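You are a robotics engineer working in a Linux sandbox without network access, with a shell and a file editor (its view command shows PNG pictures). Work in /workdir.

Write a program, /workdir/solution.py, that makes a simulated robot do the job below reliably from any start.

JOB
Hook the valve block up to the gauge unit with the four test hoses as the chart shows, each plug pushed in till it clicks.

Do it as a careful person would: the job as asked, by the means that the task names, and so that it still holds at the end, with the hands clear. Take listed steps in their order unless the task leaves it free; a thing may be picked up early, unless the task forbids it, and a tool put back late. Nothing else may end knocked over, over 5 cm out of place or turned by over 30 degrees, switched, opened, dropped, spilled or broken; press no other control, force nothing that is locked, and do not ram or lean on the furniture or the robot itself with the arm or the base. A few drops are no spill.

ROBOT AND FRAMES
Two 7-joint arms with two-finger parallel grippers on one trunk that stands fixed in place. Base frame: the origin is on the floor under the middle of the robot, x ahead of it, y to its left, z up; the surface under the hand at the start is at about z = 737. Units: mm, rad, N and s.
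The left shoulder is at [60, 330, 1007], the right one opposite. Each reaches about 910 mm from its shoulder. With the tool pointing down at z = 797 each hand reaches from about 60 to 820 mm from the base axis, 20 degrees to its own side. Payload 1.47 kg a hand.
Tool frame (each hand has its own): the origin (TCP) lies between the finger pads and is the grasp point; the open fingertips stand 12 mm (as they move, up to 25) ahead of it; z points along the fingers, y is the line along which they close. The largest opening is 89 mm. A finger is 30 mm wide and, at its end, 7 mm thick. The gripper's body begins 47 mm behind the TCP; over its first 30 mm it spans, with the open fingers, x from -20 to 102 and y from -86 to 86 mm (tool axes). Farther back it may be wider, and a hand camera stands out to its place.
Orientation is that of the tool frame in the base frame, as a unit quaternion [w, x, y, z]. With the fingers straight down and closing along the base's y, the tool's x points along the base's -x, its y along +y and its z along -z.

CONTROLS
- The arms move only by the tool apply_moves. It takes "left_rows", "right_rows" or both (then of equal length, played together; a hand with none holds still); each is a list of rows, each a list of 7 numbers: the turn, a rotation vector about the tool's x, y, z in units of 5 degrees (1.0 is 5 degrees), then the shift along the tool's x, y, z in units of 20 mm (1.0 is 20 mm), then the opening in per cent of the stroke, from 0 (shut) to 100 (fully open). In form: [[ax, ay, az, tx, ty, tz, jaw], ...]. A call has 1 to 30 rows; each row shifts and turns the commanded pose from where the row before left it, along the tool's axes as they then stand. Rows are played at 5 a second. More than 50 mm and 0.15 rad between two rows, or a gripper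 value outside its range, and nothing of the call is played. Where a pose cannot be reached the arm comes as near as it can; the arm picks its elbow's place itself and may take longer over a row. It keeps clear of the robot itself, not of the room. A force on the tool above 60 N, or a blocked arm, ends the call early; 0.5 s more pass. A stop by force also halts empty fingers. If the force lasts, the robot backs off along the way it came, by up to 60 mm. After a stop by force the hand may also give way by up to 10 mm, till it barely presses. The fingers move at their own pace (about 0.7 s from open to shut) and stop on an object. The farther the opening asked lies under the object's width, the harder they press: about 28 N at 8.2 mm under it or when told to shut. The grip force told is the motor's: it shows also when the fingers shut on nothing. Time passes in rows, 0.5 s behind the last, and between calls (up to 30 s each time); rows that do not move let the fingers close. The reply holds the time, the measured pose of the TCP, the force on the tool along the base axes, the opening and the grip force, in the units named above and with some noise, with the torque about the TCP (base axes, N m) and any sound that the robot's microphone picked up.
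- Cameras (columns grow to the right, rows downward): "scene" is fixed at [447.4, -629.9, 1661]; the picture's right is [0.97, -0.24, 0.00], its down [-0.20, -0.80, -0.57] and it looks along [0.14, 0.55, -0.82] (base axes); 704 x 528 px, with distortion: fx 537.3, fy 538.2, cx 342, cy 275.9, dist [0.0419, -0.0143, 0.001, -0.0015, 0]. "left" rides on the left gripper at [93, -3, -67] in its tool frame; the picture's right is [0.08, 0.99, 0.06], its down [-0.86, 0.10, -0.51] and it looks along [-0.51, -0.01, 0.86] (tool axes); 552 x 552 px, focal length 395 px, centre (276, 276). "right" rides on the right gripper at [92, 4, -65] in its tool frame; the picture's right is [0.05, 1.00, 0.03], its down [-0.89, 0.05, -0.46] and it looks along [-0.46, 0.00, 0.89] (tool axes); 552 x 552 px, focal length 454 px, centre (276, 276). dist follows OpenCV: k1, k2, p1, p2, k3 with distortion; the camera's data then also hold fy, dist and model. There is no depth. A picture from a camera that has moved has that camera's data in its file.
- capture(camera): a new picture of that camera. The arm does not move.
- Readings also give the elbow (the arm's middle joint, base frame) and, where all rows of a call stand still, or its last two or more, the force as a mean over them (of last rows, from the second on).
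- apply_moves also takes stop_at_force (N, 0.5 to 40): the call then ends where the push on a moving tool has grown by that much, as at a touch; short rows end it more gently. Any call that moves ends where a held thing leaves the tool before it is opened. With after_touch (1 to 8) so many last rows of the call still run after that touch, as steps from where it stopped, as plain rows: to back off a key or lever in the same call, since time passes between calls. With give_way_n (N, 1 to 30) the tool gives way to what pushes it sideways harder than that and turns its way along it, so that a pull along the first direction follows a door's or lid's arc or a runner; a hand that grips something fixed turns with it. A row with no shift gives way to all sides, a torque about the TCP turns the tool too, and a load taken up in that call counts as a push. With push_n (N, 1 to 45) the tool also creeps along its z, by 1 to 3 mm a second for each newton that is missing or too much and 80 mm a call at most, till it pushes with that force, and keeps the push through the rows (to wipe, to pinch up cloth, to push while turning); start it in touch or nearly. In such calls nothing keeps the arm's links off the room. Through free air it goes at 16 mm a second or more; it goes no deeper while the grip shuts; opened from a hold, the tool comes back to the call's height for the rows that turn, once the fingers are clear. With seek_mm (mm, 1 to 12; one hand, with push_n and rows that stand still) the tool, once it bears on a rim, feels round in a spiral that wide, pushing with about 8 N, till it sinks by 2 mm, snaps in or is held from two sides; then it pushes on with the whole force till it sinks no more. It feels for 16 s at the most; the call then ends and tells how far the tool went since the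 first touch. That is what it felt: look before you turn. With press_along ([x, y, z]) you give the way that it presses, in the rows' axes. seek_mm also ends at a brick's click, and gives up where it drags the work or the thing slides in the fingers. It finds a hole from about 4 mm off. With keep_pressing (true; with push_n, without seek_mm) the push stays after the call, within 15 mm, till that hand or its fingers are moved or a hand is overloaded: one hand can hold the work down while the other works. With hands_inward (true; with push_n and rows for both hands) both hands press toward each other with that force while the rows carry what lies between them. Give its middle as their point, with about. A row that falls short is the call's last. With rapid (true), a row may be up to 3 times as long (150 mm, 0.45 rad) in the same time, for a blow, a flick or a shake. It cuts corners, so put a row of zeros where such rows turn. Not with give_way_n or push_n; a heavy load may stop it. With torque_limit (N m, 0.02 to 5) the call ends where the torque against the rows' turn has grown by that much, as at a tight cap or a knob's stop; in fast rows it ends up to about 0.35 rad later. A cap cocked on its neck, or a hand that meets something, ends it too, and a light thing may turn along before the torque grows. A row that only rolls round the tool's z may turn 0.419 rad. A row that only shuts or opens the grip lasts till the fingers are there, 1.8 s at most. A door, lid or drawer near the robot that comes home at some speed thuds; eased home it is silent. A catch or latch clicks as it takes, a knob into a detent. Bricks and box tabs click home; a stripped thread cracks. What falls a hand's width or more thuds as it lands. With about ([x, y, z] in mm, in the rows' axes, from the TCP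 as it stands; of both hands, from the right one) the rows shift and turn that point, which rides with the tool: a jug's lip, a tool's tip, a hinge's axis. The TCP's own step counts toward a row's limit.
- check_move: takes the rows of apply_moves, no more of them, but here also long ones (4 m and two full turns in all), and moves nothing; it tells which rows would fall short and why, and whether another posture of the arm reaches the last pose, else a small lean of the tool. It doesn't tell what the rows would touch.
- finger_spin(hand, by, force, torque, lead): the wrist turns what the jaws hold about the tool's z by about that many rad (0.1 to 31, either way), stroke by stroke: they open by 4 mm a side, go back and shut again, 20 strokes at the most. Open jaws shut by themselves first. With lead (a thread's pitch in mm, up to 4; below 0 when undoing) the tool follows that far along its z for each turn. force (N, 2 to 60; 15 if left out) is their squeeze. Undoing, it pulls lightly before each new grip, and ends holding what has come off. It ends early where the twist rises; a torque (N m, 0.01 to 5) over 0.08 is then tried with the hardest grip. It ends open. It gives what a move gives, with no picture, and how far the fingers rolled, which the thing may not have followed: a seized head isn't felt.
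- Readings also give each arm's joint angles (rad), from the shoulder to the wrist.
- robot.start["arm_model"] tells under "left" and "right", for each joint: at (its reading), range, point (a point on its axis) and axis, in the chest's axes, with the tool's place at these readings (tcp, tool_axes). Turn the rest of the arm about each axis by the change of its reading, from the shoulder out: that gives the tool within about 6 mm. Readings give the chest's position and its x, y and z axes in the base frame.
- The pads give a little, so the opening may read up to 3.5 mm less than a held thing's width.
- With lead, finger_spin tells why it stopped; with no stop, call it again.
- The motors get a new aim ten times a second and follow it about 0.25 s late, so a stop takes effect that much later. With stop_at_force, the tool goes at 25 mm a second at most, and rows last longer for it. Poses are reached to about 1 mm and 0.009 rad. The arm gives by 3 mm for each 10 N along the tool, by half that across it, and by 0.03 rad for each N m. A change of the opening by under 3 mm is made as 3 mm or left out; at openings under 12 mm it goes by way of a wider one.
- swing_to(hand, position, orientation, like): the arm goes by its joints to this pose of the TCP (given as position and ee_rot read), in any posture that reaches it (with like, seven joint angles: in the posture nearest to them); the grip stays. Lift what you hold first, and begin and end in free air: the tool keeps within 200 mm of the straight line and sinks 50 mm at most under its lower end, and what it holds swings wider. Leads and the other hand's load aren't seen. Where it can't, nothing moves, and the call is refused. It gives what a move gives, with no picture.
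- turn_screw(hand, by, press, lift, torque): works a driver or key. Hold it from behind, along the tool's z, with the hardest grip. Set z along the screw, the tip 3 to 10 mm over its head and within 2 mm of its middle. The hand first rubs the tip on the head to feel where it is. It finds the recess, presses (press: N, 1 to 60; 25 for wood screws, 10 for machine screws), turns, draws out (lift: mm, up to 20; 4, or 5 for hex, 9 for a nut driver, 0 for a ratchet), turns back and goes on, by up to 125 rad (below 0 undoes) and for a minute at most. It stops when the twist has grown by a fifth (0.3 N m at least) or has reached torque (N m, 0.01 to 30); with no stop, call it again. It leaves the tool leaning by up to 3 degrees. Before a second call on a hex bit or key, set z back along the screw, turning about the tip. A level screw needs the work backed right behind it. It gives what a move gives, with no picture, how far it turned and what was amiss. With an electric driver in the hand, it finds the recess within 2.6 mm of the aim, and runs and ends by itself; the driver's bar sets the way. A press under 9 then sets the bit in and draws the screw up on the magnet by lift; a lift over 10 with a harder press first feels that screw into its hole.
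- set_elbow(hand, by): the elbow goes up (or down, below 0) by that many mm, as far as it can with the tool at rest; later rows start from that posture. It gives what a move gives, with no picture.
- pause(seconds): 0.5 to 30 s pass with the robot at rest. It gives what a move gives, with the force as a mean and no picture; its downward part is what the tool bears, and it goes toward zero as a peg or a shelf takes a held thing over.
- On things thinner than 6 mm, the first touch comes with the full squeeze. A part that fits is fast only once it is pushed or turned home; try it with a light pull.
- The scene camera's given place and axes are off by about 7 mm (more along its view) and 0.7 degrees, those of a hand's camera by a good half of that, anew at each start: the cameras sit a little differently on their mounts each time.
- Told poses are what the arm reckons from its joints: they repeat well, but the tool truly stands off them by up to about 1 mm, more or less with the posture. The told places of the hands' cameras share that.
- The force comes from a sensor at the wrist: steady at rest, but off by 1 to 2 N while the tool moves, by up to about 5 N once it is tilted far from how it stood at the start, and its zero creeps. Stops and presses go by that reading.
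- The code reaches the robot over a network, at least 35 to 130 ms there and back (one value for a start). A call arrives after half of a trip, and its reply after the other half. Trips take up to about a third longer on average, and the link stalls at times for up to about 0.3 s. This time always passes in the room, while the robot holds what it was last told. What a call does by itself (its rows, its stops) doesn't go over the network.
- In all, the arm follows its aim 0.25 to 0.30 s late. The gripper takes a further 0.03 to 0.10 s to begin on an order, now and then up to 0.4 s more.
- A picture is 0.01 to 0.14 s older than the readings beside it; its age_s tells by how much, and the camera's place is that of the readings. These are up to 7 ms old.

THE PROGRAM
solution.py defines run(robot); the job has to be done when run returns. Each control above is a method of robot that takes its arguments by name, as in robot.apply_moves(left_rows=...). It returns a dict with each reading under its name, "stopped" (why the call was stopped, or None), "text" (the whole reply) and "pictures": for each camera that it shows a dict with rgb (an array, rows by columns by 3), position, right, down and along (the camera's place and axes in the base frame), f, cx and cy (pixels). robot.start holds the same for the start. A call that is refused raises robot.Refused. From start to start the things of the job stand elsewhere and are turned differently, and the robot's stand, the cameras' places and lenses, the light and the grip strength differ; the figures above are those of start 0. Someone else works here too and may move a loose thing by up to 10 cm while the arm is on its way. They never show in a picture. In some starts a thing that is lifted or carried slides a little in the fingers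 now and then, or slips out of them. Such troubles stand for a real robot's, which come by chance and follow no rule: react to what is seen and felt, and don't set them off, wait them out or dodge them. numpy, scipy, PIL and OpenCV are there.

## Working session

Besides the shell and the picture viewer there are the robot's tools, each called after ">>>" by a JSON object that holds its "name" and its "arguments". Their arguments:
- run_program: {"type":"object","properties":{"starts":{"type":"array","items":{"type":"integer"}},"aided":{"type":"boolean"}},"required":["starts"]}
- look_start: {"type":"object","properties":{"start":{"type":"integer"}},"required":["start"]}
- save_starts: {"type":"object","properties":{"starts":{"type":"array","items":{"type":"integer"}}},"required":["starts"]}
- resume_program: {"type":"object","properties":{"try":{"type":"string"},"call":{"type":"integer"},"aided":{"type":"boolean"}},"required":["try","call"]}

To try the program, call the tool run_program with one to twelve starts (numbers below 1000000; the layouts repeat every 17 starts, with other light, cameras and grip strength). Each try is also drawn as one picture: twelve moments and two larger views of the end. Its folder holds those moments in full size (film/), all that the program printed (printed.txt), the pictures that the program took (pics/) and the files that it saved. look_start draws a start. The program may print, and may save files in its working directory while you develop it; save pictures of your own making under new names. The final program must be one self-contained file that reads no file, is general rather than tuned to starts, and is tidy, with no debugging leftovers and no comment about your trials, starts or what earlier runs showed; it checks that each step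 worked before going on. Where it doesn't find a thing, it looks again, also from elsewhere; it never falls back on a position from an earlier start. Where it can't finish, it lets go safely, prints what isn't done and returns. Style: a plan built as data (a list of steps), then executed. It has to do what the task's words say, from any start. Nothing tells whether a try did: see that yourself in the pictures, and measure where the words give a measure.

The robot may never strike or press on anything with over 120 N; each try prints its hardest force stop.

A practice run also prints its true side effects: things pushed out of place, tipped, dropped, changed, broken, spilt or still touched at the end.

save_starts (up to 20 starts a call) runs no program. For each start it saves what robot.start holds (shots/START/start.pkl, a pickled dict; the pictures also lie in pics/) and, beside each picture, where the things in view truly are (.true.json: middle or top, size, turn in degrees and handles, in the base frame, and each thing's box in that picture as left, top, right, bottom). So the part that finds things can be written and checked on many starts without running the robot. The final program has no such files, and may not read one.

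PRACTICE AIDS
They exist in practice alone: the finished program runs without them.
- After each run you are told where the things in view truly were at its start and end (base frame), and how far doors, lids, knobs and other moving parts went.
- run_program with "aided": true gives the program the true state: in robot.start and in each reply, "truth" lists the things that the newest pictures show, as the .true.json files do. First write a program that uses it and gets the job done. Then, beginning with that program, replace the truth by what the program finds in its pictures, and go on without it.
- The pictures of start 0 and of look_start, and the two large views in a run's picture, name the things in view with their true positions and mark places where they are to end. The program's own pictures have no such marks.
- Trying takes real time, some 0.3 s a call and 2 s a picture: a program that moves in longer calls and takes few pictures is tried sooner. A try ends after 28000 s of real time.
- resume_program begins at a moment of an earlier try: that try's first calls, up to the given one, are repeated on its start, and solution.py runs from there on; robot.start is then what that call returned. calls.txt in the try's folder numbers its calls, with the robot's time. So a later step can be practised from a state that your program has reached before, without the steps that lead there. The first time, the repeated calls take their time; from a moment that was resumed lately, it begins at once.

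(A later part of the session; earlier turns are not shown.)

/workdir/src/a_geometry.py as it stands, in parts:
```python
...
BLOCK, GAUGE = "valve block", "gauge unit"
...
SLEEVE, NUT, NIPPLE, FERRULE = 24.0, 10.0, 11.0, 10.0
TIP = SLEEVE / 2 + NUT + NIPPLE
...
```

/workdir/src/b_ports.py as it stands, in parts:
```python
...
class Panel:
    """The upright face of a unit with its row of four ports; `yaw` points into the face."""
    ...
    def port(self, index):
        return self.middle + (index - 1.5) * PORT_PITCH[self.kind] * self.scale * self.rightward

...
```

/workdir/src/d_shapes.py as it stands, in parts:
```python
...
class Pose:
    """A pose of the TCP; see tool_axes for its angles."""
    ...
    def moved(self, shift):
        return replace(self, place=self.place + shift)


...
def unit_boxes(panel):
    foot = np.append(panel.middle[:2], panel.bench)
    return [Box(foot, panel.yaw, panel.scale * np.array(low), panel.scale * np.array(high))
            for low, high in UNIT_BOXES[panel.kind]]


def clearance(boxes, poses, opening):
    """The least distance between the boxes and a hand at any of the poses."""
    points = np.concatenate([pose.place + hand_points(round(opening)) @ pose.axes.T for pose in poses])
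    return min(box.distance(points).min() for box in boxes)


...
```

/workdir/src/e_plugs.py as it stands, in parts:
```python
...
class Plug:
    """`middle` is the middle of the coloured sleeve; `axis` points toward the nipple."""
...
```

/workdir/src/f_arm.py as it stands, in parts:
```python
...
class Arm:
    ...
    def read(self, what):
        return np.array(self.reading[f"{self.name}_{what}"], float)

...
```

```bash
cd /workdir && cat src/i_job.py src/j_plan.py src/z_debug.py
```

```text
# ---------------------------------------------------------------- handling

FIT_FORCE, MOST_FORCE = 11.0, 46.0
SIDEWAYS_GIVE, SAG = 0.27, 0.12
BRACE_DOWN, BRACE_BACK = 45.0, 9.0
ROLL_AT = {BLOCK: 0.0, GAUGE: 28.0}


class Job(Workplace):
    """The steps of the job."""

    def __init__(self, robot):
        super().__init__(robot)
        self.tried = []

    def choose_grip(self, arm, grips, bench_map, clutter):
        """The cheapest grip that keeps the hand off the units and that the arm can reach."""
        def cost(grip):
            repeats = sum(np.linalg.norm(grip.point - old.point) < 12 and angle_between(grip.pose.axes, old.pose.axes) < 12
                          for old in self.tried)
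            return grip.cost + 0.6 * crowding(grip, bench_map, clutter) + 30 * repeats

        boxes, checks, clutter = self.obstacles(), 0, clutter.astype(np.float32)
        for grip in sorted(grips, key=cost):
            way = [grip.above(height) for height in (0, 25, 50, 80)]
            if arm.slack(grip.pose) < 12 or arm.side * grip.pose.yaw < -35 or clearance(boxes, way, grip.opening) < 3:
                continue
            top = self.raised(way[-1])
            if not self.clear([way[-1], top], grip.opening, 3.0):
                continue
            if arm.can_follow(top, way[-1], grip.pose):
                return grip
            checks += 1
            if checks == 12:
                break
        raise StepFailed("there is no room to take the plug")

    def find_grip(self, colour, kind):
        """Finds a loose plug and a grip on it; where no plug shows, a grip on its hose."""
        arm, maps = self.arms[kind], []
        if self.gauge_lost:
            self.find_gauge()
        for overview in self.overviews(kind):
            maps.append(overview)
            for guess in self.own_plugs(overview, colour, kind, SURE_PLUG if len(maps) == 1 else LIKELY_PLUG)[:2]:
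                seen = self.examine(arm, guess)
                if self.gauge_lost:
                    raise StepFailed("the gauge unit has moved")
                if seen:
                    plug, bench_map = seen
                    self.loose[colour, kind] = plug
                    tail = (SLEEVE / 2 + FERRULE) * self.scale
                    hose = bench_map.trace(colour, plug.middle - tail * plug.axis, -plug.axis)
                    grips = [*plug_grips(arm, plug, self.bench, self.scale), *hose_grips(arm, hose, tail, self.bench, self.scale)]
                    return plug, self.choose_grip(arm, grips, bench_map, bench_map.clutter(plug, hose)), maps[0]
        raise StepFailed(f"no loose {colour} plug was found")

    def take(self, arm, plug, grip):
        """Closes the fingers on a grip and lifts; returns where the plug should sit in the tool's axes."""
        self.tried.append(grip)
        arm.opening = grip.opening
        arm.go(self.raised(grip.above(80)), grip.above(80), grip.above(22))
        arm.move(grip.above(-5), step=2.5, stop_at_force=4.0)
        short = arm.read("position")[2] - grip.pose.place[2]
        size = 2 * self.scale * (HOSE_RADIUS if grip.on_hose else PLUG_RADIUS)
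        if short > 7 or not max(size - 3.5, 0.8) < arm.grip(0.0) < size + 3.5:
            self.let_go(arm, grip.opening)
            raise StepFailed("the fingers did not close on it")
        held = held_by(plug, arm.measured())
        arm.go(lifted(arm.pose, 30 if grip.on_hose else 70), step=20.0)
        return Plug(plug.colour, held.middle * [1, 0, 1], unit(held.axis * [1, 0, 1]))

    def let_go(self, arm, opening):
        arm.grip(opening)
        arm.go(lifted(arm.pose, 80), step=25.0)

    def carry(self, arm, goal):
        """Carries what is held low over the bench, turning it where there is room."""
        front = min(panel.middle[0] for panel in self.panels.values()) - 190
        start, ways = arm.pose, []
        for share in (0.5, 0.0, 1.0):
            via = start.place + share * (goal.place - start.place)
            via[0] = min(via[0], front)
            before, after = replace(start, place=via), replace(goal, place=via)
            ways += [[after, goal], [before, goal], [before, after, goal]]
        ways = [[goal], *ways, [self.raised(start), self.raised(goal), goal]]
        margin = min(8.0, clearance(self.obstacles(), [start, goal], 15) - 1)
        for way in ways:
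            if self.clear([start, *way], 15, margin):
                return arm.go(*way, step=20.0)
        raise StepFailed("there is no clear way to carry the plug")

    def free_place(self, arm, key, plug, grip, overview):
        """The hand's pose for laying a plug down in the open, turned so that it can be taken well."""
        panel, boxes, anchor = self.panels[key[1]], self.obstacles(), self.other_end(*key)
        hose = overview.trace(plug.colour, plug.middle - 22 * plug.axis, -plug.axis)
        room = ndimage.distance_transform_edt(overview.plain & ~overview.clutter(plug, hose[:10])).astype(np.float32)
        spare = HOSE_LENGTH * self.scale - max(grip.behind, 0) - 50
        places = []
        for back, outward, facing in itertools.product(range(90, 351, 20), range(-80, 201, 20), (40, 65, 90, 115, 140)):
            spot = np.append(panel.middle[:2] + [-back, arm.side * outward], grip.point[2])
            turn = 0.0 if grip.on_hose else wrap(arm.side * facing - yaw_of(plug.axis))
            end = dragged(plug.middle, grip.point, spot, grip.behind) if grip.on_hose else spot
            if not -15 < arm.side * (grip.pose.yaw + turn) < 295 or (key[1] == BLOCK and outward > 140):
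                continue
            body = end + np.outer([-15, 0, 15], heading(yaw_of(plug.axis) + turn))
            cost = (4 * max(0, 32 - overview.at(room, body).min()) + 2 * max(0, 20 - overview.at(room, spot))
                    + 2 * max(0, 100 - min(box.distance(end) for box in boxes))
                    + 0.15 * np.linalg.norm(spot - grip.point) + 0.2 * abs(turn) + 2 * max(0, 30 - np.linalg.norm(end - plug.middle)))
            cost += 0.6 * max(0, (plug.middle - end) @ plug.axis - 20) * (not grip.on_hose)
            if anchor is not None:
                cost += 1.5 * max(0, np.linalg.norm(spot - anchor) - spare)
            places.append((cost, spot, grip.pose.yaw + turn))
        for _, spot, yaw in sorted(places, key=lambda place: place[0]):
            pose = pinch_pose(spot, spot[2] - self.bench, yaw, grip.pose.pitch, 0, grip.opening)
            if arm.slack(pose) > 20 and clearance(boxes, [pose, pose.moved(50 * UP), pose.moved(100 * UP)], grip.opening) > 15:
                return pose
        raise StepFailed("there is no free place for the plug")

    def lay_down(self, arm, pose, grip):
        self.carry(arm, pose.moved(UP * (30 if grip.on_hose else 45)))
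        arm.go(pose.moved(18 * UP))
        arm.move(pose.moved(-6 * UP), step=3.0, stop_at_force=4.0)
        self.let_go(arm, 30.0)

    def in_hand(self, arm, view, held):
        """Measures the held plug anew, in the tool's axes."""
        if arm.read("width") < PLUG_RADIUS * self.scale:
            raise StepFailed("the plug slipped out of the fingers")
        now = arm.measured()
        return held_by(fit_rims(view, carried(held, now), self.scale, (1.0, 1.0, 2.0, 1.0, 8.0)), now)

    def port_pose(self, panel, port, held, gap):
        """The pose that lines the held plug up with a port, its tip `gap` mm in front of it."""
        pitch = np.degrees(np.arctan2(held.axis[2], -held.axis[0]))
        pose = Pose(panel.port(port) - gap * panel.inward, panel.yaw, pitch, ROLL_AT[panel.kind])
        return pose.moved(-pose.axes @ (held.middle + TIP * self.scale * held.axis))

    def sits_well(self, panel, port, held):
        """Whether the plug, held like this, can be pushed home without the hand meeting the unit."""
        home = self.port_pose(panel, port, held, -NIPPLE * self.scale)
        firm = held.middle[2] < fingertip(15) and held.middle[0] > -14
        return held.score > 0.5 and firm and 4 < home.pitch < 26 and clearance(unit_boxes(panel), [home], 15) > 2.5

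    def brace_poses(self, port, busy):
        """Poses with the left fingertips on the gauge unit's top, clear of the other hand, nearest the port first."""
        arm, panel = self.arms[BLOCK], self.panels[GAUGE]
        other = cKDTree(np.concatenate([pose.place + hand_points(30) @ pose.axes.T for pose in busy]))
        options = []
        for aside, depth in itertools.product(range(-135, 111, 15), (25, 45, 65)):
            spot = panel.middle + self.scale * (depth * panel.inward + aside * panel.rightward + 100 * UP)
            offset, here = abs((spot - panel.port(port)) @ panel.rightward), []
            for yaw, lean in itertools.product(range(95, 160, 10), (45, 54, 62)):
                pose = Pose(spot, yaw, -lean)
                pose = pose.moved(-pose.axes @ [-15, 0, fingertip(0)])
                if offset < 170 and arm.slack(pose) > 8:
                    gap = other.query(pose.place + hand_points(0)[::4] @ pose.axes.T, distance_upper_bound=50)[0].min()
                    if gap > 18:
                        here.append((max(offset, 15) - min(gap, 50) - 0.4 * min(arm.slack(pose), 40), pose))
            options += sorted(here, key=lambda option: option[0])[:1]
        return [pose for _, pose in sorted(options, key=lambda option: option[0])]

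    @contextlib.contextmanager
    def gauge_braced(self, port, busy):
        """Holds the gauge unit against the push: the left hand presses on its top and draws back a little."""
        arm, panel = self.arms[BLOCK], self.panels[GAUGE]
        arm.opening = 0.0
        ways = ([self.raised(pose.moved(-90 * pose.axes[:, 2])), pose.moved(12 * UP), pose]
                for pose in self.brace_poses(port, busy))
        way = next((way for way in ways if arm.can_follow(*way)), None)
        if way is None:
            raise StepFailed("the left hand can't reach the gauge unit")
        arm.go(*way[:2])
        zero = arm.read("force")
        try:
            if not arm.shift(-25 * UP, step=3.0, stop_at_force=5.0):
                raise StepFailed("the left hand did not meet the gauge unit")
            homeward = unit((arm.shoulder - arm.pose.place) * [1, 1, 0])
            for share in (0.3, 0.6, 0.9, 1.0, 1.0):
                lack = share * (BRACE_DOWN * UP + BRACE_BACK * panel.inward) - (arm.read("force") - zero)
                arm.shift(lack[2] * (0.2 * homeward - 0.7 * UP) - 0.22 * lack * [1, 1, 0], step=8.0)
            yield
        finally:
            arm.move(arm.measured(), way[1].moved(10 * UP), way[0], step=20.0)
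            arm.pose = arm.measured()
            self.park(arm)

    def push(self, arm, inward, zero, start, reach):
        """Pushes on in short steps and yields sideways, so that the plug doesn't jam.

        It ends at the click, `reach` mm past `start`, or where the force is too high for the depth.
        Returns whether it clicked and the depth, with the push taken off.
        """
        for _ in range(30):
            force = arm.read("force") - zero
            push, depth = -float(force @ inward), float((arm.read("position") - start) @ inward)
            clicked = any(sound in str(arm.reading.get("heard")) for sound in ("snap", "click"))
            if clicked or depth > reach or push > (FIT_FORCE if depth < 3.0 else MOST_FORCE):
                break
            arm.shift(2.8 * (inward + SAG * (push > 1.5) * arm.pose.upward) + SIDEWAYS_GIVE * (force + push * inward), step=10.0)
        arm.move(arm.measured())
        return clicked, depth

    def enter_port(self, arm, kind, port, held):
        """Aims the plug at the port by sight and pushes it in as far as the fingers' hold allows."""
        for right, up in ((0, 0), (0, 1.5), (0, -1.5), (1.5, 0), (-1.5, 0), (0, 3), (0, -3)):
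            view = arm.look()
            held, panel = self.in_hand(arm, view, held), sighted(view, self.panels[kind])
            if not self.sits_well(panel, port, held):
                break
            mouth = self.port_pose(panel, port, held, 0.0).moved(right * panel.rightward + up * UP)
            arm.settle_at(mouth.moved(-9 * panel.inward), mouth.moved(-2.5 * panel.inward))
            clicked, depth = self.push(arm, panel.inward, arm.read("force"), mouth.place, NIPPLE * self.scale + 4)
            if clicked or depth > 3.0:
                return clicked, True, held
            arm.go(mouth.moved(-10 * panel.inward), mouth.moved(-12 * panel.inward + 15 * UP))
        return False, False, held

    def push_by_shoulder(self, arm, panel, plug):
        """Pushes a plug that is part way in from behind its sleeve, where the fingers can't slide on it."""
        holding, opening = arm.pose, 2 * HOSE_RADIUS * self.scale + 2.5
        behind = plug.middle - (SLEEVE / 2 * self.scale + 3) * panel.inward - 2 * holding.upward
        shift = behind - holding.place - holding.axes @ [-15, 0, fingertip(opening)]
        arm.grip(21.0)
        arm.go(holding.moved(holding.axes @ (shift @ holding.axes * [1, 0, 1])), step=15.0)
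        zero = arm.read("force")
        arm.grip(opening)
        clicked, _ = self.push(arm, panel.inward, zero, arm.pose.place - 3 * panel.inward, NIPPLE * self.scale + 8)
        if clicked:
            return True
        arm.shift(-3 * panel.inward)
        arm.grip(21.0)
        arm.go(holding.moved(-2 * panel.inward), step=15.0)
        arm.grip(0.0)
        arm.shift(-30 * panel.inward, stop_at_force=14.0)
        return (arm.read("position") - holding.place) @ panel.inward > -15

    def insert(self, arm, kind, port, held):
        """Plugs in what is held. Returns False, with the plug still in hand, if it has to be taken anew."""
        outlook = self.port_pose(self.panels[kind], min(max(port, 1), 2) if kind == GAUGE else port, held, 45.0)
        self.carry(arm, replace(outlook.moved((85 if kind == GAUGE else 45) * UP), roll=0.0))
        view = arm.look()
        held = self.in_hand(arm, view, held)
        if kind == GAUGE:
            self.follow_gauge(view)
        panel = self.panels[kind]
        if not self.sits_well(panel, port, held):
            return False
        ready = self.port_pose(panel, port, held, 12.0)
        arm.go(ready.moved(25 * UP - 25 * panel.inward), ready.moved(15 * UP), step=25.0)
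        busy = [arm.pose, ready.moved(28 * panel.inward)]
        with self.gauge_braced(port, busy) if kind == GAUGE else contextlib.nullcontext():
            seated, entered, held = self.enter_port(arm, kind, port, held)
            if entered and not seated:
                plug = carried(self.in_hand(arm, arm.look(), held), arm.measured())
                miss = plug.middle + TIP * self.scale * plug.axis - panel.port(port)
                if miss @ panel.inward > 2 and np.linalg.norm(np.cross(miss, panel.inward)) < 5:
                    seated = self.push_by_shoulder(arm, panel, plug)
                else:
                    arm.shift(-25 * panel.inward, step=4.0, stop_at_force=14.0)
            if seated:
                arm.grip(28.0)
                arm.go(arm.pose.moved(20 * arm.pose.upward - 15 * panel.inward), step=15.0)
        if seated:
            arm.go(arm.pose.moved(50 * UP - 40 * panel.inward))
        return seated

    def connect(self, colour, kind, port):
        """Brings one end of a hose to its port, laying it down first where it can't be taken well."""
        arm = self.arms[kind]
        for _ in range(4):
            plug, grip, overview = self.find_grip(colour, kind)
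            held = self.take(arm, plug, grip)
            if grip.direct and self.insert(arm, kind, port, held):
                self.seated.add((colour, kind))
                return
            self.lay_down(arm, self.free_place(arm, (colour, kind), plug, grip, overview), grip)
        raise StepFailed("the plug did not go in")

    def inspect(self, kind):
        """Looks, from more than one side if need be, whether the plugs that clicked still sit in their ports."""
        arm, panel = self.call(kind), self.panels[kind]
        unseen = {colour for colour in COLOURS if (colour, kind) in self.seated}
        for yaw, pitch in ((10, -8), (60, -12), (90, -20)):
            if unseen:
                arm.opening = STROKE
                self.travel(arm, self.raised(arm.viewpoint(panel.middle + (30 - 1.3 * yaw) * panel.inward, 380, yaw, pitch)))
                view = arm.look()
                unseen = {colour for colour in unseen if not self.plug_in_port(view, colour, kind)}
        self.seated -= {(colour, kind) for colour in unseen}

    def plug_in_port(self, view, colour, kind):
        """The plug that a view from above shows in a port, or None."""
        panel = self.panels[kind]
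        place = panel.port(self.wiring[colour, kind]) - (TIP - NIPPLE) * self.scale * panel.inward
        plug = fit_sleeve(view, Plug(colour, place, panel.inward), self.scale, (4, 2.5, 0.5, 2, 1))
        return plug if plug.score > 0.55 else None

    def clear_hands(self):
        """Sets down what a hand still holds and brings both hands to their rests."""
        for arm in self.arms.values():
            if arm.opening == 0 and arm.read("width") > 1:
                arm.shift(UP * (self.bench + 22 - arm.pose.place[2]), step=5.0, stop_at_force=4.0)
            if arm.opening < 28:
                arm.grip(28.0)
            self.park(arm)


# ---------------------------------------------------------------- plan

@dataclass
class Step:
    """A method of Job with its arguments. The plan ends where a vital step has failed at every try."""
    action: str
    arguments: tuple = ()
    tries: int = 2
    vital: bool = False


SURVEY = [Step("measure_unit", (BLOCK,), vital=True), Step("measure_unit", (GAUGE,), vital=True),
          Step("read_chart", vital=True), Step("survey_hoses", (GAUGE,)), Step("survey_hoses", (BLOCK,))]
INSPECTION = [Step("inspect", (GAUGE,)), Step("inspect", (BLOCK,)), Step("clear_hands")]
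ROUNDS = 3


def plan_connections(job):
    """The connections still to be made, in an order that lays few hoses over plugs yet to be taken."""
    steps = []
    for kind in (BLOCK, GAUGE):
        def buried(order):
            return sum(burial(job.panels[kind], job.wiring[first, kind], job.loose[later, kind].middle)
                       for first, later in itertools.combinations(order, 2) if (later, kind) in job.loose)

        colours = [colour for colour in COLOURS if (colour, kind) not in job.seated]
        steps += [Step("connect", (colour, kind, job.wiring[colour, kind]), tries=3)
                  for colour in min(itertools.permutations(colours), key=buried)]
    return steps


def execute(job, plan):
    """Carries out the steps in turn; returns False if a vital one could not be done."""
    troubles = (StepFailed, job.robot.Refused)
    for step in plan:
        for _ in range(step.tries):
            try:
                getattr(job, step.action)(*step.arguments)
                break
            except troubles as trouble:
                print(f"{step.action}{step.arguments}: {trouble}")
                with contextlib.suppress(*troubles):
                    job.clear_hands()
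        else:
            if step.vital:
                return False
    return True


def run(robot):
    job = Job(robot)
    wanted = set(itertools.product(COLOURS, (BLOCK, GAUGE)))
    if execute(job, SURVEY):
        for _ in range(ROUNDS):
            if job.seated != wanted:
                execute(job, plan_connections(job) + INSPECTION)
    for colour, kind in sorted(wanted - job.seated):
        print(f"Not done: the {colour} hose is not plugged into the {kind}.")
    if job.seated == wanted:
        print("All eight plugs have clicked into the ports that the chart shows.")


# ---- development wrapper
import pickle, time, traceback
np.set_printoptions(suppress=True, precision=1, linewidth=200)
_LOG = []; _TR = open("trace.txt", "w"); _N = [0, 0.0]
def _t(*a):
    print(*a, file=_TR); _TR.flush()
def _fmt(x):
    if isinstance(x, Plug): return f"Plug({x.colour} {x.middle} ax{np.round(x.axis*100)} s{x.score:.2f})"
    if isinstance(x, Pose): return f"Pose({x.place} {x.angles})"
    if isinstance(x, Grip): return f"Grip({_fmt(x.pose)} w{x.opening:.0f} b{x.behind:.0f} {'DIRECT' if x.direct else 'RELAY'} c{x.cost:.0f})"
    if isinstance(x, Panel): return f"Panel({x.middle} y{x.yaw:.1f} s{x.scale:.3f})"
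    if isinstance(x, (View, BenchMap, Workplace)): return f"#{getattr(getattr(x,'view',x),'n','')}"
    if isinstance(x, Arm): return x.name
    if isinstance(x, dict): return str(list(x))[:60]
    if isinstance(x, (tuple, list)): return "(" + " ".join(_fmt(y) for y in x[:5]) + ")"
    if isinstance(x, float): return f"{x:.2f}"
    return str(x)[:70]
def _wrap(owner, name, args=False):
    f = owner[name] if isinstance(owner, dict) else getattr(owner, name, None)
    if f is None: return
    def g(*a, **k):
        if args: _t(f"[{_N[0]}] >> {name}", _fmt(a))
        try: r = f(*a, **k)
        except Exception as e:
            _t(f"[{_N[0]}] !! {name}", repr(e)[:200]); raise
        if r is not None: _t(f"[{_N[0]}] == {name}", _fmt(r))
        return r
    if isinstance(owner, dict): owner[name] = g
    else: setattr(owner, name, g)
for _n in ("calibrate", "sighted"): _wrap(globals(), _n)
for _n in ("examine", "choose_grip", "take", "in_hand", "sits_well", "free_place", "brace_poses", "enter_port", "push", "push_by_shoulder", "insert", "sight_port", "is_seated", "follow_gauge"): _wrap(Job, _n)
for _n in ("connect", "lay_down", "find_gauge", "bring_out", "inspect", "free_hose"): _wrap(Job, _n, True)
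_wrap(BenchMap, "right_edge")
_look = Arm.look
def _look2(self):
    v = _look(self); v.n = _N[0]; _LOG.append(dict(n=_N[0], hand=self.name, mount=self.mount.copy(), pic=self.robot.pic, reading={k: x for k, x in self.reading.items() if k not in ("pictures", "truth")}, truth=self.robot.truth)); return v
Arm.look = _look2
_FITS = []
def _logfit(f):
    def g(view, guess, scale, spread):
        r = f(view, guess, scale, spread); _FITS.append((f.__name__, view.n, vars(guess), scale, spread, vars(r)))
        if spread[0] == 4: _t(f"[{_N[0]}] == seated?", _fmt(r), r.middle - guess.middle)
        return r
    return g
fit_rims = _logfit(fit_rims); fit_sleeve = _logfit(fit_sleeve)
class _Proxy:
    def __init__(s, r): s._r = r; s.start = r.start; s.Refused = r.Refused
    def __getattr__(s, name):
        def call(**k):
            r = getattr(s._r, name)(**k); _N[0] += 1
            if name == "capture":
                s.pic = r["pictures"][k["camera"]]; s.truth = r.get("truth"); _t(f"  {_N[0]} pic {k['camera']}")
            elif name == "check_move": _t(f"  {_N[0]} check", r["text"][:150])
            else:
                h = k.get("hand") or ("left" if "left_rows" in k else "right"); _N[1] = r["time_s"]
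                odd = [l[:110] for l in r["text"].split("\n") if not l.startswith(("left_", "right_", "chest", "time_s")) and "joints allow" not in l]
                _t(f"  {_N[0]} t{r['time_s']:.0f} {name[:5]} {h[0]} n{len(k.get(h + '_rows', []))} {r[h + '_position']} F{r[h + '_force']} w{r[h + '_width']} q{np.array(r[h + '_joint angles'])}", *odd, *([f"L{r['left_position']}{r['left_force']}"] if h == "right" and r["left_force"][2] > 8 else []))
            return r
        return call
_JOB = []; _init = Job.__init__
def _init2(self, robot): _init(self, robot); _JOB.append(self)
Job.__init__ = _init2
_run = run
def run(robot):
    t = time.time(); p = _Proxy(robot)
    try: _run(p)
    except Exception: print(traceback.format_exc()[-600:])
    j = _JOB[0]
    for e in _LOG: e["pic"] = dict(e["pic"], rgb=cv2.imencode(".png", e["pic"]["rgb"])[1])
    pickle.dump(dict(log=_LOG, fits=_FITS, panels={k: vars(v) for k, v in j.panels.items()}, edge=j.edge), open("log.pkl", "wb"))
    print(f"real {time.time() - t:.0f}s cpu {time.process_time():.0f}s")
```

>>> {"name": "run_program", "arguments": {"starts": [2,7,6,4], "aided": true}}

```text
start 2: the program ran to its end; ended at 3377 s after 2030 calls; force stops 0; side effects: none; picture: runs/014_start2/film.png
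truly, at the start (base frame, mm): red gauge hose middle [580.0, -56.0, 749.0]; red hose plug middle [561.0, 210.0, 752.0], turned 81.0 degrees; red hose plug middle [564.0, -316.0, 752.0], turned 120.0 degrees; green gauge hose middle [459.0, -18.0, 750.0]; green hose plug middle [422.0, 242.0, 752.0], turned 144.0 degrees; green hose plug middle [511.0, -279.0, 753.0], turned 40.0 degrees; white gauge hose middle [617.0, -10.0, 749.0]; white hose plug middle [676.0, 211.0, 753.0], turned 152.0 degrees; white hose plug middle [654.0, -270.0, 752.0], turned 83.0 degrees; blue gauge hose middle [480.0, 16.0, 750.0]; blue hose plug middle [545.0, 276.0, 752.0], turned 64.0 degrees; blue hose plug middle [419.0, -242.0, 752.0], turned 51.0 degrees
truly, at the end (base frame, mm): red gauge hose middle [496.0, 49.0, 755.0]; red hose plug middle [680.0, 209.0, 786.0], turned -37.0 degrees; red hose plug middle [491.0, -169.0, 753.0], turned -123.0 degrees; green gauge hose middle [562.0, -35.0, 763.0]; green hose plug middle [683.0, 163.0, 786.0], turned -74.0 degrees; green hose plug middle [581.0, -241.0, 753.0], turned -102.0 degrees; white gauge hose middle [561.0, -62.0, 758.0]; white hose plug middle [685.0, 117.0, 786.0], turned 82.0 degrees; white hose plug middle [574.0, -303.0, 752.0], turned 23.0 degrees; blue gauge hose middle [602.0, -104.0, 763.0]; blue hose plug middle [688.0, 72.0, 786.0], turned -67.0 degrees; blue hose plug middle [752.0, -245.0, 786.0], turned -76.0 degrees; bag sealer time dial middle [651.0, -548.0, 939.0], turned to 120.0 degrees (shut 0.0, open 120.0)
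truly, parts that move: bag sealer time dial turns from 0 (shut) to 120 (open) degrees: 120 at the start, 120 to 120 on the way, 120 at the end; bag sealer arm turns from -24 (shut) to 0 (open) degrees: -24 at the start, -24 to -24 on the way, -24 at the end
connect('blue', 'valve block', 3): the plug slipped out of the fingers
connect('white', 'gauge unit', 0): the plug slipped out of the fingers
connect('white', 'gauge unit', 0): the plug did not go in
connect('white', 'gauge unit', 0): the plug did not go in
connect('red', 'gauge unit', 1): the plug slipped out of the fingers
connect('red', 'gauge unit', 1): the plug did not go in
connect('red', 'gauge unit', 1): the plug did not go in
connect('green', 'gauge unit', 2): the plug slipped out of the fingers
connect('green', 'gauge unit', 2): the plug did not go in
connect('green', 'gauge unit', 2): the plug did not go in
connect('red', 'gauge unit', 1): the fingers did not close on it
connect('red', 'gauge unit', 1): the plug did not go in
connect('red', 'gauge unit', 1): the plug did not go in
connect('white', 'gauge unit', 0): the plug did not go in
connect('white', 'gauge unit', 0): the plug did not go in
connect('white', 'gauge unit', 0): the right hand fell short of its aim (stopped in row 4 (right hand): the held thing left the tool; the commanded pose is now the measured one)
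connect('green', 'gauge unit', 2): the plug did not go in
connect('green', 'gauge unit', 2): the plug did not go in
connect('green', 'gauge unit', 2): the plug did not go in
connect('red', 'gauge unit', 1): the plug did not go in
connect('red', 'gauge unit', 1): the plug did not go in
connect('red', 'gauge unit', 1): the plug did not go in
connect('green', 'gauge unit', 2): the plug did not go in
connect('green', 'gauge unit', 2): the plug did not go in
connect('green', 'gauge unit', 2): the plug did not go in
connect('white', 'gauge unit', 0): the plug did not go in
connect('white', 'gauge unit', 0): the plug did not go in
connect('white', 'gauge unit', 0): the plug did not go in
Not done: the green hose is not plugged into the gauge unit.
Not done: the red hose is not plugged into the gauge unit.
Not done: the white hose is not plugged into the gauge unit.
real 5428s cpu 205s

start 7: the program ran to its end; ended at 4547 s after 2670 calls; force stops 0; side effects: pressed on bag sealer with the arm or base; picture: runs/014_start7/film.png
truly, at the start (base frame, mm): red gauge hose middle [533.0, 67.0, 735.0]; red hose plug middle [526.0, 334.0, 740.0], turned 84.0 degrees; red hose plug middle [637.0, -175.0, 740.0], turned 67.0 degrees; green gauge hose middle [364.0, 35.0, 735.0]; green hose plug middle [326.0, 308.0, 740.0], turned 85.0 degrees; green hose plug middle [415.0, -237.0, 740.0], turned 101.0 degrees; white gauge hose middle [637.0, -59.0, 735.0]; white hose plug middle [615.0, 210.0, 740.0], turned 73.0 degrees; white hose plug middle [675.0, -326.0, 740.0], turned 123.0 degrees; blue gauge hose middle [516.0, -61.0, 735.0]; blue hose plug middle [441.0, 206.0, 740.0], turned 106.0 degrees; blue hose plug middle [596.0, -326.0, 740.0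], turned 106.0 degrees
truly, at the end (base frame, mm): red gauge hose middle [645.0, 8.0, 745.0]; red hose plug middle [674.0, 239.0, 776.0], turned 44.0 degrees; red hose plug middle [648.0, -234.0, 741.0], turned 36.0 degrees; green gauge hose middle [565.0, -26.0, 746.0]; green hose plug middle [677.0, 188.0, 776.0], turned 43.0 degrees; green hose plug middle [537.0, -284.0, 740.0], turned -149.0 degrees; white gauge hose middle [587.0, -26.0, 751.0]; white hose plug middle [682.0, 138.0, 776.0], turned 45.0 degrees; white hose plug middle [675.0, -50.0, 776.0], turned -69.0 degrees; blue gauge hose middle [580.0, -102.0, 746.0]; blue hose plug middle [686.0, 87.0, 776.0], turned 17.0 degrees; blue hose plug middle [611.0, -317.0, 740.0], turned -137.0 degrees; bag sealer time dial middle [662.0, -525.0, 925.0], turned to 60.0 degrees (shut 0.0, open 120.0)
truly, parts that move: bag sealer time dial turns from 0 (shut) to 120 (open) degrees: 60 at the start, 60 to 60 on the way, 60 at the end; bag sealer arm turns from -24 (shut) to 0 (open) degrees: -24 at the start, -24 to -24 on the way, -24 at the end
connect('green', 'gauge unit', 2): the plug did not go in
connect('green', 'gauge unit', 2): the plug did not go in
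connect('green', 'gauge unit', 2): the plug did not go in
connect('white', 'gauge unit', 0): the plug did not go in
connect('white', 'gauge unit', 0): the plug did not go in
connect('white', 'gauge unit', 0): the plug did not go in
connect('blue', 'gauge unit', 3): the plug did not go in
connect('blue', 'gauge unit', 3): the gauge unit has moved
connect('blue', 'gauge unit', 3): the gauge unit has moved
connect('red', 'gauge unit', 1): the plug did not go in
connect('red', 'gauge unit', 1): the plug did not go in
connect('red', 'gauge unit', 1): the plug did not go in
connect('white', 'gauge unit', 0): the plug did not go in
connect('white', 'gauge unit', 0): the plug did not go in
connect('white', 'gauge unit', 0): the plug did not go in
connect('red', 'gauge unit', 1): the plug did not go in
connect('red', 'gauge unit', 1): the plug did not go in
connect('red', 'gauge unit', 1): the plug did not go in
connect('green', 'gauge unit', 2): the plug did not go in
connect('green', 'gauge unit', 2): the plug did not go in
connect('green', 'gauge unit', 2): the plug did not go in
connect('blue', 'gauge unit', 3): the plug did not go in
connect('blue', 'gauge unit', 3): the plug did not go in
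connect('blue', 'gauge unit', 3): the plug did not go in
connect('white', 'gauge unit', 0): the plug did not go in
connect('white', 'gauge unit', 0): the plug did not go in
connect('red', 'gauge unit', 1): the plug did not go in
connect('red', 'gauge unit', 1): the plug did not go in
connect('red', 'gauge unit', 1): the plug did not go in
connect('blue', 'gauge unit', 3): the plug did not go in
connect('blue', 'gauge unit', 3): the plug did not go in
connect('blue', 'gauge unit', 3): the plug did not go in
connect('green', 'gauge unit', 2): the plug did not go in
connect('green', 'gauge unit', 2): the plug did not go in
connect('green', 'gauge unit', 2): the plug did not go in
Not done: the blue hose is not plugged into the gauge unit.
Not done: the green hose is not plugged into the gauge unit.
Not done: the red hose is not plugged into the gauge unit.
real 7839s cpu 291s

start 6: the program ran to its end; ended at 2242 s after 1355 calls; force stops 0; side effects: none; picture: runs/014_start6/film.png
truly, at the start (base frame, mm): red gauge hose middle [629.0, 4.0, 746.0]; red hose plug middle [654.0, 276.0, 750.0], turned 84.0 degrees; red hose plug middle [598.0, -268.0, 750.0], turned 83.0 degrees; green gauge hose middle [405.0, 65.0, 746.0]; green hose plug middle [422.0, 328.0, 750.0], turned 111.0 degrees; green hose plug middle [369.0, -202.0, 750.0], turned 97.0 degrees; white gauge hose middle [603.0, 62.0, 747.0]; white hose plug middle [558.0, 324.0, 750.0], turned 115.0 degrees; white hose plug middle [661.0, -195.0, 750.0], turned -64.0 degrees; blue gauge hose middle [536.0, 15.0, 746.0]; blue hose plug middle [528.0, 276.0, 750.0], turned 94.0 degrees; blue hose plug middle [487.0, -233.0, 750.0], turned 133.0 degrees; gauge unit middle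 [771.0, -79.0, 810.0], turned -87.0 degrees; bag sealer time dial middle [637.0, -515.0, 936.0], turned to 120.0 degrees (shut 0.0, open 120.0)
truly, at the end (base frame, mm): red gauge hose middle [614.0, 54.0, 761.0]; red hose plug middle [677.0, 241.0, 782.0], turned 44.0 degrees; red hose plug middle [731.0, -48.0, 783.0], turned 94.0 degrees; green gauge hose middle [553.0, 22.0, 752.0]; green hose plug middle [679.0, 196.0, 782.0], turned -74.0 degrees; green hose plug middle [625.0, -211.0, 750.0], turned -131.0 degrees; white gauge hose middle [604.0, 31.0, 758.0]; white hose plug middle [681.0, 151.0, 782.0], turned -73.0 degrees; white hose plug middle [727.0, 19.0, 782.0], turned -87.0 degrees; blue gauge hose middle [599.0, -29.0, 759.0]; blue hose plug middle [684.0, 106.0, 782.0], turned -80.0 degrees; bag sealer time dial middle [637.0, -515.0, 936.0], turned to 120.0 degrees (shut 0.0, open 120.0)
truly, parts that move: bag sealer time dial turns from 0 (shut) to 120 (open) degrees: 120 at the start, 120 to 120 on the way, 120 at the end
connect('red', 'gauge unit', 1): the plug did not go in
connect('red', 'gauge unit', 1): the plug did not go in
connect('red', 'gauge unit', 1): the plug did not go in
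connect('green', 'gauge unit', 2): the plug did not go in
connect('green', 'gauge unit', 2): the plug did not go in
connect('green', 'gauge unit', 2): the plug did not go in
connect('red', 'gauge unit', 1): the plug did not go in
connect('red', 'gauge unit', 1): the plug did not go in
connect('green', 'gauge unit', 2): the plug did not go in
connect('green', 'gauge unit', 2): the plug did not go in
connect('green', 'gauge unit', 2): the plug did not go in
connect('green', 'gauge unit', 2): the plug did not go in
connect('green', 'gauge unit', 2): the plug did not go in
connect('green', 'gauge unit', 2): the plug did not go in
Not done: the green hose is not plugged into the gauge unit.
real 3523s cpu 132s

start 4: the program ran to its end; ended at 2739 s after 1642 calls; force stops 2, the hardest at 62 N; side effects: none; picture: runs/014_start4/film.png
truly, at the start (base frame, mm): red gauge hose middle [606.0, -43.0, 737.0]; red hose plug middle [540.0, 205.0, 741.0], turned 108.0 degrees; red hose plug middle [584.0, -310.0, 741.0], turned 92.0 degrees; green gauge hose middle [507.0, -137.0, 737.0]; green hose plug middle [535.0, 111.0, 741.0], turned 107.0 degrees; green hose plug middle [510.0, -398.0, 741.0], turned 99.0 degrees; white gauge hose middle [634.0, 24.0, 737.0]; white hose plug middle [637.0, 289.0, 741.0], turned 58.0 degrees; white hose plug middle [668.0, -248.0, 741.0], turned 104.0 degrees; blue gauge hose middle [522.0, 14.0, 738.0]; blue hose plug middle [510.0, 288.0, 741.0], turned 97.0 degrees; blue hose plug middle [562.0, -258.0, 741.0], turned 99.0 degrees
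truly, at the end (base frame, mm): red gauge hose middle [612.0, -37.0, 746.0]; red hose plug middle [709.0, 176.0, 777.0], turned 39.0 degrees; red hose plug middle [586.0, -278.0, 742.0], turned -136.0 degrees; green gauge hose middle [617.0, -64.0, 752.0]; green hose plug middle [710.0, 127.0, 777.0], turned -27.0 degrees; white gauge hose middle [598.0, -119.0, 745.0]; white hose plug middle [710.0, 77.0, 777.0], turned -74.0 degrees; white hose plug middle [593.0, -358.0, 741.0], turned -76.0 degrees; blue gauge hose middle [616.0, -124.0, 750.0]; blue hose plug middle [712.0, 27.0, 777.0], turned 5.0 degrees
connect('white', 'gauge unit', 0): the plug did not go in
connect('white', 'gauge unit', 0): the plug did not go in
connect('white', 'gauge unit', 0): the plug did not go in
connect('red', 'gauge unit', 1): the plug slipped out of the fingers
connect('red', 'gauge unit', 1): the plug did not go in
connect('red', 'gauge unit', 1): the right hand fell short of its aim (stopped in row 6 (right hand): the held thing left the tool; the commanded pose is now the measured one)
connect('blue', 'gauge unit', 3): no loose blue plug was found
connect('blue', 'gauge unit', 3): no loose blue plug was found
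connect('blue', 'gauge unit', 3): no loose blue plug was found
connect('green', 'gauge unit', 2): the plug did not go in
connect('green', 'gauge unit', 2): the plug did not go in
connect('white', 'gauge unit', 0): the plug did not go in
connect('white', 'gauge unit', 0): the plug did not go in
connect('white', 'gauge unit', 0): the plug did not go in
connect('red', 'gauge unit', 1): the gauge unit's ports are not where they were
connect('red', 'gauge unit', 1): the plug did not go in
connect('red', 'gauge unit', 1): the plug did not go in
connect('white', 'gauge unit', 0): the plug did not go in
connect('white', 'gauge unit', 0): the plug did not go in
connect('white', 'gauge unit', 0): the plug did not go in
connect('red', 'gauge unit', 1): the fingers did not close on it
connect('red', 'gauge unit', 1): the fingers did not close on it
connect('red', 'gauge unit', 1): the fingers did not close on it
Not done: the red hose is not plugged into the gauge unit.
Not done: the white hose is not plugged into the gauge unit.
real 5090s cpu 153s
```

```bash
cd /workdir; grep '^\[' runs/014_start6/trace.txt | grep -n "gauge unit" | head -3;  grep '^\[' runs/014_start6/trace.txt | awk '/connect.*gauge unit/{f=1} f' | head -60 | cut -c1-170
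```

```text
57:[164] >> connect (# white gauge unit 0)
86:[248] >> connect (# red gauge unit 1)
120:[319] >> connect (# red gauge unit 1)
[164] >> connect (# white gauge unit 0)
[171] == examine (Plug(white [ 671.  -232.5  748.8] ax[ 42. -91.   0.] s0.87) #171)
[172] == choose_grip Grip(Pose([ 671.3 -243.7  774. ] [-65.  28.  10.]) w21 b-16 RELAY c70)
[176] == take Plug(white [20.2 -0.  19.4] ax[-89.  -0.  46.] s0.00)
[176] == free_place Pose([ 638.5 -256.7  771.5] [-90.  28.   0.])
[176] >> lay_down (# right Pose([ 638.5 -256.7  771.5] [-90.  28.   0.]) Grip(Pose([ 671.3 -243.7  774. ] [-65.  28.  10.]) w21 b-16 RELAY c70))
[186] == examine (Plug(white [ 637.2 -249.1  748.9] ax[   7. -100.   -0.] s0.86) #186)
[187] == choose_grip Grip(Pose([ 636.6 -240.3  769.3] [-86.2   9.    0. ]) w26 b0 DIRECT c0)
[191] == take Plug(white [-5.9 -0.  22.7] ax[-99.   0.  16.] s0.00)
[193] == in_hand Plug(white [-5.9 -0.1 22.2] ax[-99.   0.  15.] s0.75)
[193] == sits_well False
[193] == insert False
[193] == free_place Pose([ 558.1 -237.   769.2] [-90.   9.   0.])
[193] >> lay_down (# right Pose([ 558.1 -237.   769.2] [-90.   9.   0.]) Grip(Pose([ 636.6 -240.3  769.3] [-86.2   9.    0. ]) w26 b0 DIRECT c0))
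[203] == examine (Plug(white [ 558.9 -249.1  748.8] ax[  -0. -100.    0.] s0.81) #203)
[204] == choose_grip Grip(Pose([ 558.9 -240.2  769.2] [-90.   9.   0.]) w26 b0 DIRECT c0)
[208] == take Plug(white [-6.1  0.  22.8] ax[-99.  -0.  16.] s0.00)
[210] == in_hand Plug(white [-6.9  0.1 21.2] ax[-96.  -1.  27.] s0.73)
[210] == sits_well True
[211] == brace_poses (Pose([781.2  43.5 901.9] [105. -54.   0.]) Pose([781.7  29.5 901.9] [105. -54.   0.]) Pose([762.5  42.8 901.9] [105. -54.   0.]) Pose([780.6  57.5 9
[220] == in_hand Plug(white [-6.7 -0.1 20.9] ax[-96.  -2.  26.] s0.75)
[220] == sighted Panel([728.  -81.2 782.3] y2.4 s0.933)
[220] == sits_well True
[231] == push (False 15.75)
[231] == enter_port (False True Plug(white [-6.7 -0.1 20.9] ax[-96.  -2.  26.] s0.75))
[232] == in_hand Plug(white [-6.1 -0.1 20.9] ax[-96.  -1.  27.] s0.78)
[242] == push (True 12.32)
[242] == push_by_shoulder True
[248] == insert True
[248] >> connect (# red gauge unit 1)
[253] == examine (Plug(red [ 601.5 -222.1  748.7] ax[-11. -99.  -0.] s0.99) #253)
[254] == choose_grip Grip(Pose([ 602.5 -213.3  769.1] [-96.3   9.    0. ]) w26 b0 DIRECT c0)
[258] == take Plug(red [-6.   0.  22.8] ax[-99.   0.  16.] s0.00)
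[260] == in_hand Plug(red [-6.  -0.  22.6] ax[-99.  -0.  15.] s0.76)
[260] == sits_well False
[260] == insert False
[260] == free_place Pose([ 581.7 -175.3  769.1] [-65.   9.   0.])
[260] >> lay_down (# right Pose([ 581.7 -175.3  769.1] [-65.   9.   0.]) Grip(Pose([ 602.5 -213.3  769.1] [-96.3   9.    0. ]) w26 b0 DIRECT c0))
[270] == examine (Plug(red [ 588.8 -188.6  748.7] ax[ 40. -92.  -0.] s0.99) #270)
[271] == choose_grip Grip(Pose([ 585.3 -180.4  769.1] [-66.7   9.    0. ]) w26 b0 DIRECT c0)
[275] == take Plug(red [-5.  -0.  22.4] ax[-99.  -0.  15.] s0.00)
[277] == in_hand Plug(red [-4.7 -0.2 22.5] ax[-99.  -1.  13.] s0.78)
[277] == sits_well False
[277] == insert False
[277] == free_place Pose([ 621.7 -175.1  769. ] [-65.   9.   0.])
[277] >> lay_down (# right Pose([ 621.7 -175.1  769. ] [-65.   9.   0.]) Grip(Pose([ 585.3 -180.4  769.1] [-66.7   9.    0. ]) w26 b0 DIRECT c0))
[287] == examine (Plug(red [ 627.7 -188.7  748.6] ax[ 42. -91.  -0.] s0.99) #287)
[288] == choose_grip Grip(Pose([ 624.  -180.6  769. ] [-65.2   9.    0. ]) w26 b0 DIRECT c0)
[292] == take Plug(red [-5.8  0.  22.6] ax[-99.   0.  16.] s0.00)
[294] == in_hand Plug(red [-6.9 -0.2 18.8] ax[-89.   2.  45.] s0.83)
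[294] == sits_well False
[294] == insert False
[294] == free_place Pose([ 580.4 -176.1  769. ] [-40.   9.   0.])
[294] >> lay_down (# right Pose([ 580.4 -176.1  769. ] [-40.   9.   0.]) Grip(Pose([ 624.  -180.6  769. ] [-65.2   9.    0. ]) w26 b0 DIRECT c0))
[304] == examine (Plug(red [ 586.8 -188.6  748.6] ax[ 87. -50.  -0.] s0.99) #304)
[305] == choose_grip Grip(Pose([ 579.1 -184.2  769. ] [-29.8   9.    0. ]) w26 b0 DIRECT c0)
[309] == take Plug(red [-5.2 -0.  22.6] ax[-99.   0.  16.] s0.00)
[311] == in_hand Plug(red [-7.4  0.2 16.6] ax[-87.  -0.  49.] s0.83)
[311] == sits_well False
[311] == insert False
```

```bash
cd /workdir && cat t_fit.py | head -20; cat > t_roll.py <<'E'
import glob
exec("".join(open(f).read() for f in sorted(glob.glob('/workdir/src/[a-j]_*.py'))))
np.set_printoptions(suppress=True, precision=1, linewidth=200)
for s in (0.93,1.0,1.08):
    panel=Panel(GAUGE,np.array([730.,-100,780]),0.,s)
    print('scale',s)
    for pitch in (6,9,12,15,18):
        row=[]
        for roll in (0,10,15,20,28,35):
            held=Plug('red',np.array([-6.,0,22.]),np.array([-np.cos(np.radians(pitch)),0,np.sin(np.radians(pitch))]))
            pose = Pose(panel.port(1) + NIPPLE*s * panel.inward, panel.yaw, pitch, roll)
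            pose=pose.moved(-pose.axes @ (held.middle + TIP * s * held.axis))
            row.append(clearance(unit_boxes(panel),[pose],15))
        print(pitch,np.array(row))
E
python3 t_roll.py; for s in 6 2 7 4; do echo start $s; grep '^\[' runs/014_start$s/trace.txt | awk '/connect.*gauge unit/{f=1} f' | grep -E "== push|enter_port|follow_gauge|find_gauge" | cut -c1-60 | tr '\n' ';' | sed 's/Plug([a-z]* [^;]*//g' | cut -c1-1200; echo; done
```

```text
from dev import *
import time,sys
exec(''.join(open(f'src/{n}.py').read() for n in ['a_geometry','b_ports','c_chart','d_shapes','e_plugs','f_arm','g_grips']))
def overlay(v,p,s,half=70,k=3):
    along, radius, arc, weight = np.repeat(RIMS, 9, axis=0).T
    pts=on_plug(v,p.middle[None],p.axis[None],s,along,radius,arc*np.tile(np.linspace(-1,1,9),len(RIMS)))
    c=v.project(p.middle); M=np.array([[-k,0,k*(c[0]+half)],[0,-k,k*(c[1]+half)]])
    im=cv2.warpAffine(v.rgb,M,(2*k*half,2*k*half),flags=cv2.INTER_CUBIC); im=(255*(im/255.)**.7).astype(np.uint8)
    for q in pts[0]: cv2.circle(im,tuple(np.round(M@np.r_[q,1]).astype(int)),1,(255,255,0),-1)
    return im
scale 0.93
6 [ 6.5  6.2  5.8  5.5 -1.4 -9.9]
9 [ 9.7  9.   8.6  8.5 -0.1 -8. ]
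12 [11.  10.1  9.9  9.8  2.2 -6.7]
15 [11.  11.  11.  11.   3.6 -0.6]
18 [11.  11.  11.  11.   6.3  0.1]
scale 1.0
6 [  7.3   7.    3.7   0.2  -8.4 -16.6]
9 [ 10.8   9.5   5.9   1.5  -5.9 -11.3]
12 [12.4 11.2  7.9  4.3 -4.5 -5.2]
15 [12.5 12.5 10.1  5.6 -0.9 -2.7]
18 [12.5 12.5 12.5  8.5  1.2  1.2]
scale 1.08
6 [  4.5   0.1  -3.5  -6.9 -15.6 -15.6]
9 [ 6.2  1.5 -0.7 -5.2 -9.6 -9.6]
12 [ 9.1  4.5  0.8 -3.5 -3.5 -3.5]
15 [10.8  6.3  3.4 -0.3 -2.7 -2.7]
18 [13.8  9.2  5.7  2.5  2.5  2.5]
start 6
[231] == push (False 15.75);[231] == enter_port (False True ;[242] == push (True 12.32);[242] == push_by_shoulder True;[491] == push (False 16.44);[491] == enter_port (False True ;[510] == push (True 21.60);[510] == push_by_shoulder True;[922] == push (True 13.90);[922] == enter_port (True True ;

start 2
[708] == push (False 14.84);[708] == enter_port (False True ;[719] == push (False 19.34);[724] == push_by_shoulder False;[779] == push (False 14.51);[779] == enter_port (False True ;[791] == push (True 14.42);[791] == push_by_shoulder True;[997] == enter_port (False False ;[1159] == push (False 16.81);[1159] == enter_port (False True ;[1170] == push (False 19.61);[1175] == push_by_shoulder False;[1910] == enter_port (False False ;

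start 7
[672] == push (False 17.68);[672] == enter_port (False True ;[685] == push (False 21.96);[690] == push_by_shoulder False;[706] >> find_gauge (#);[739] == push (False 16.70);[739] == enter_port (False True ;[752] == push (False 22.61);[757] == push_by_shoulder False;[773] >> find_gauge (#);[1639] == push (False 15.97);[1639] == enter_port (False True ;[1652] == push (False 21.53);[1657] == push_by_shoulder False;[1719] == push (False 8.91);[1719] == enter_port (False True ;[2061] == push (True 16.46);[2061] == enter_port (True True ;

start 4
[235] == push (False 16.07);[235] == enter_port (False True ;[248] == push (False 21.69);[253] == push_by_shoulder False;[561] == push (False 15.95);[561] == enter_port (False True ;[572] == push (False 20.16);[577] == push_by_shoulder False;[623] >> find_gauge (#);[798] == push (True 15.48);[798] == enter_port (True True ;[863] == push (False 17.25);[863] == enter_port (False True ;[876] == push (False 20.27);[881] == push_by_shoulder False;[940] == push (False 16.55);[940] == enter_port (False True ;[953] == push (False 19.40);[958] == push_by_shoulder False;[1161] == push (True 12.87);[1161] == enter_port (True True ;[1179] !! follow_gauge StepFailed("the gauge unit's ports ar;[1184] >> find_gauge (#);[1285] == push (False 17.41);[1285] == enter_port (False True ;[1298] == push (False 19.38);[1303] == push_by_shoulder False;
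```

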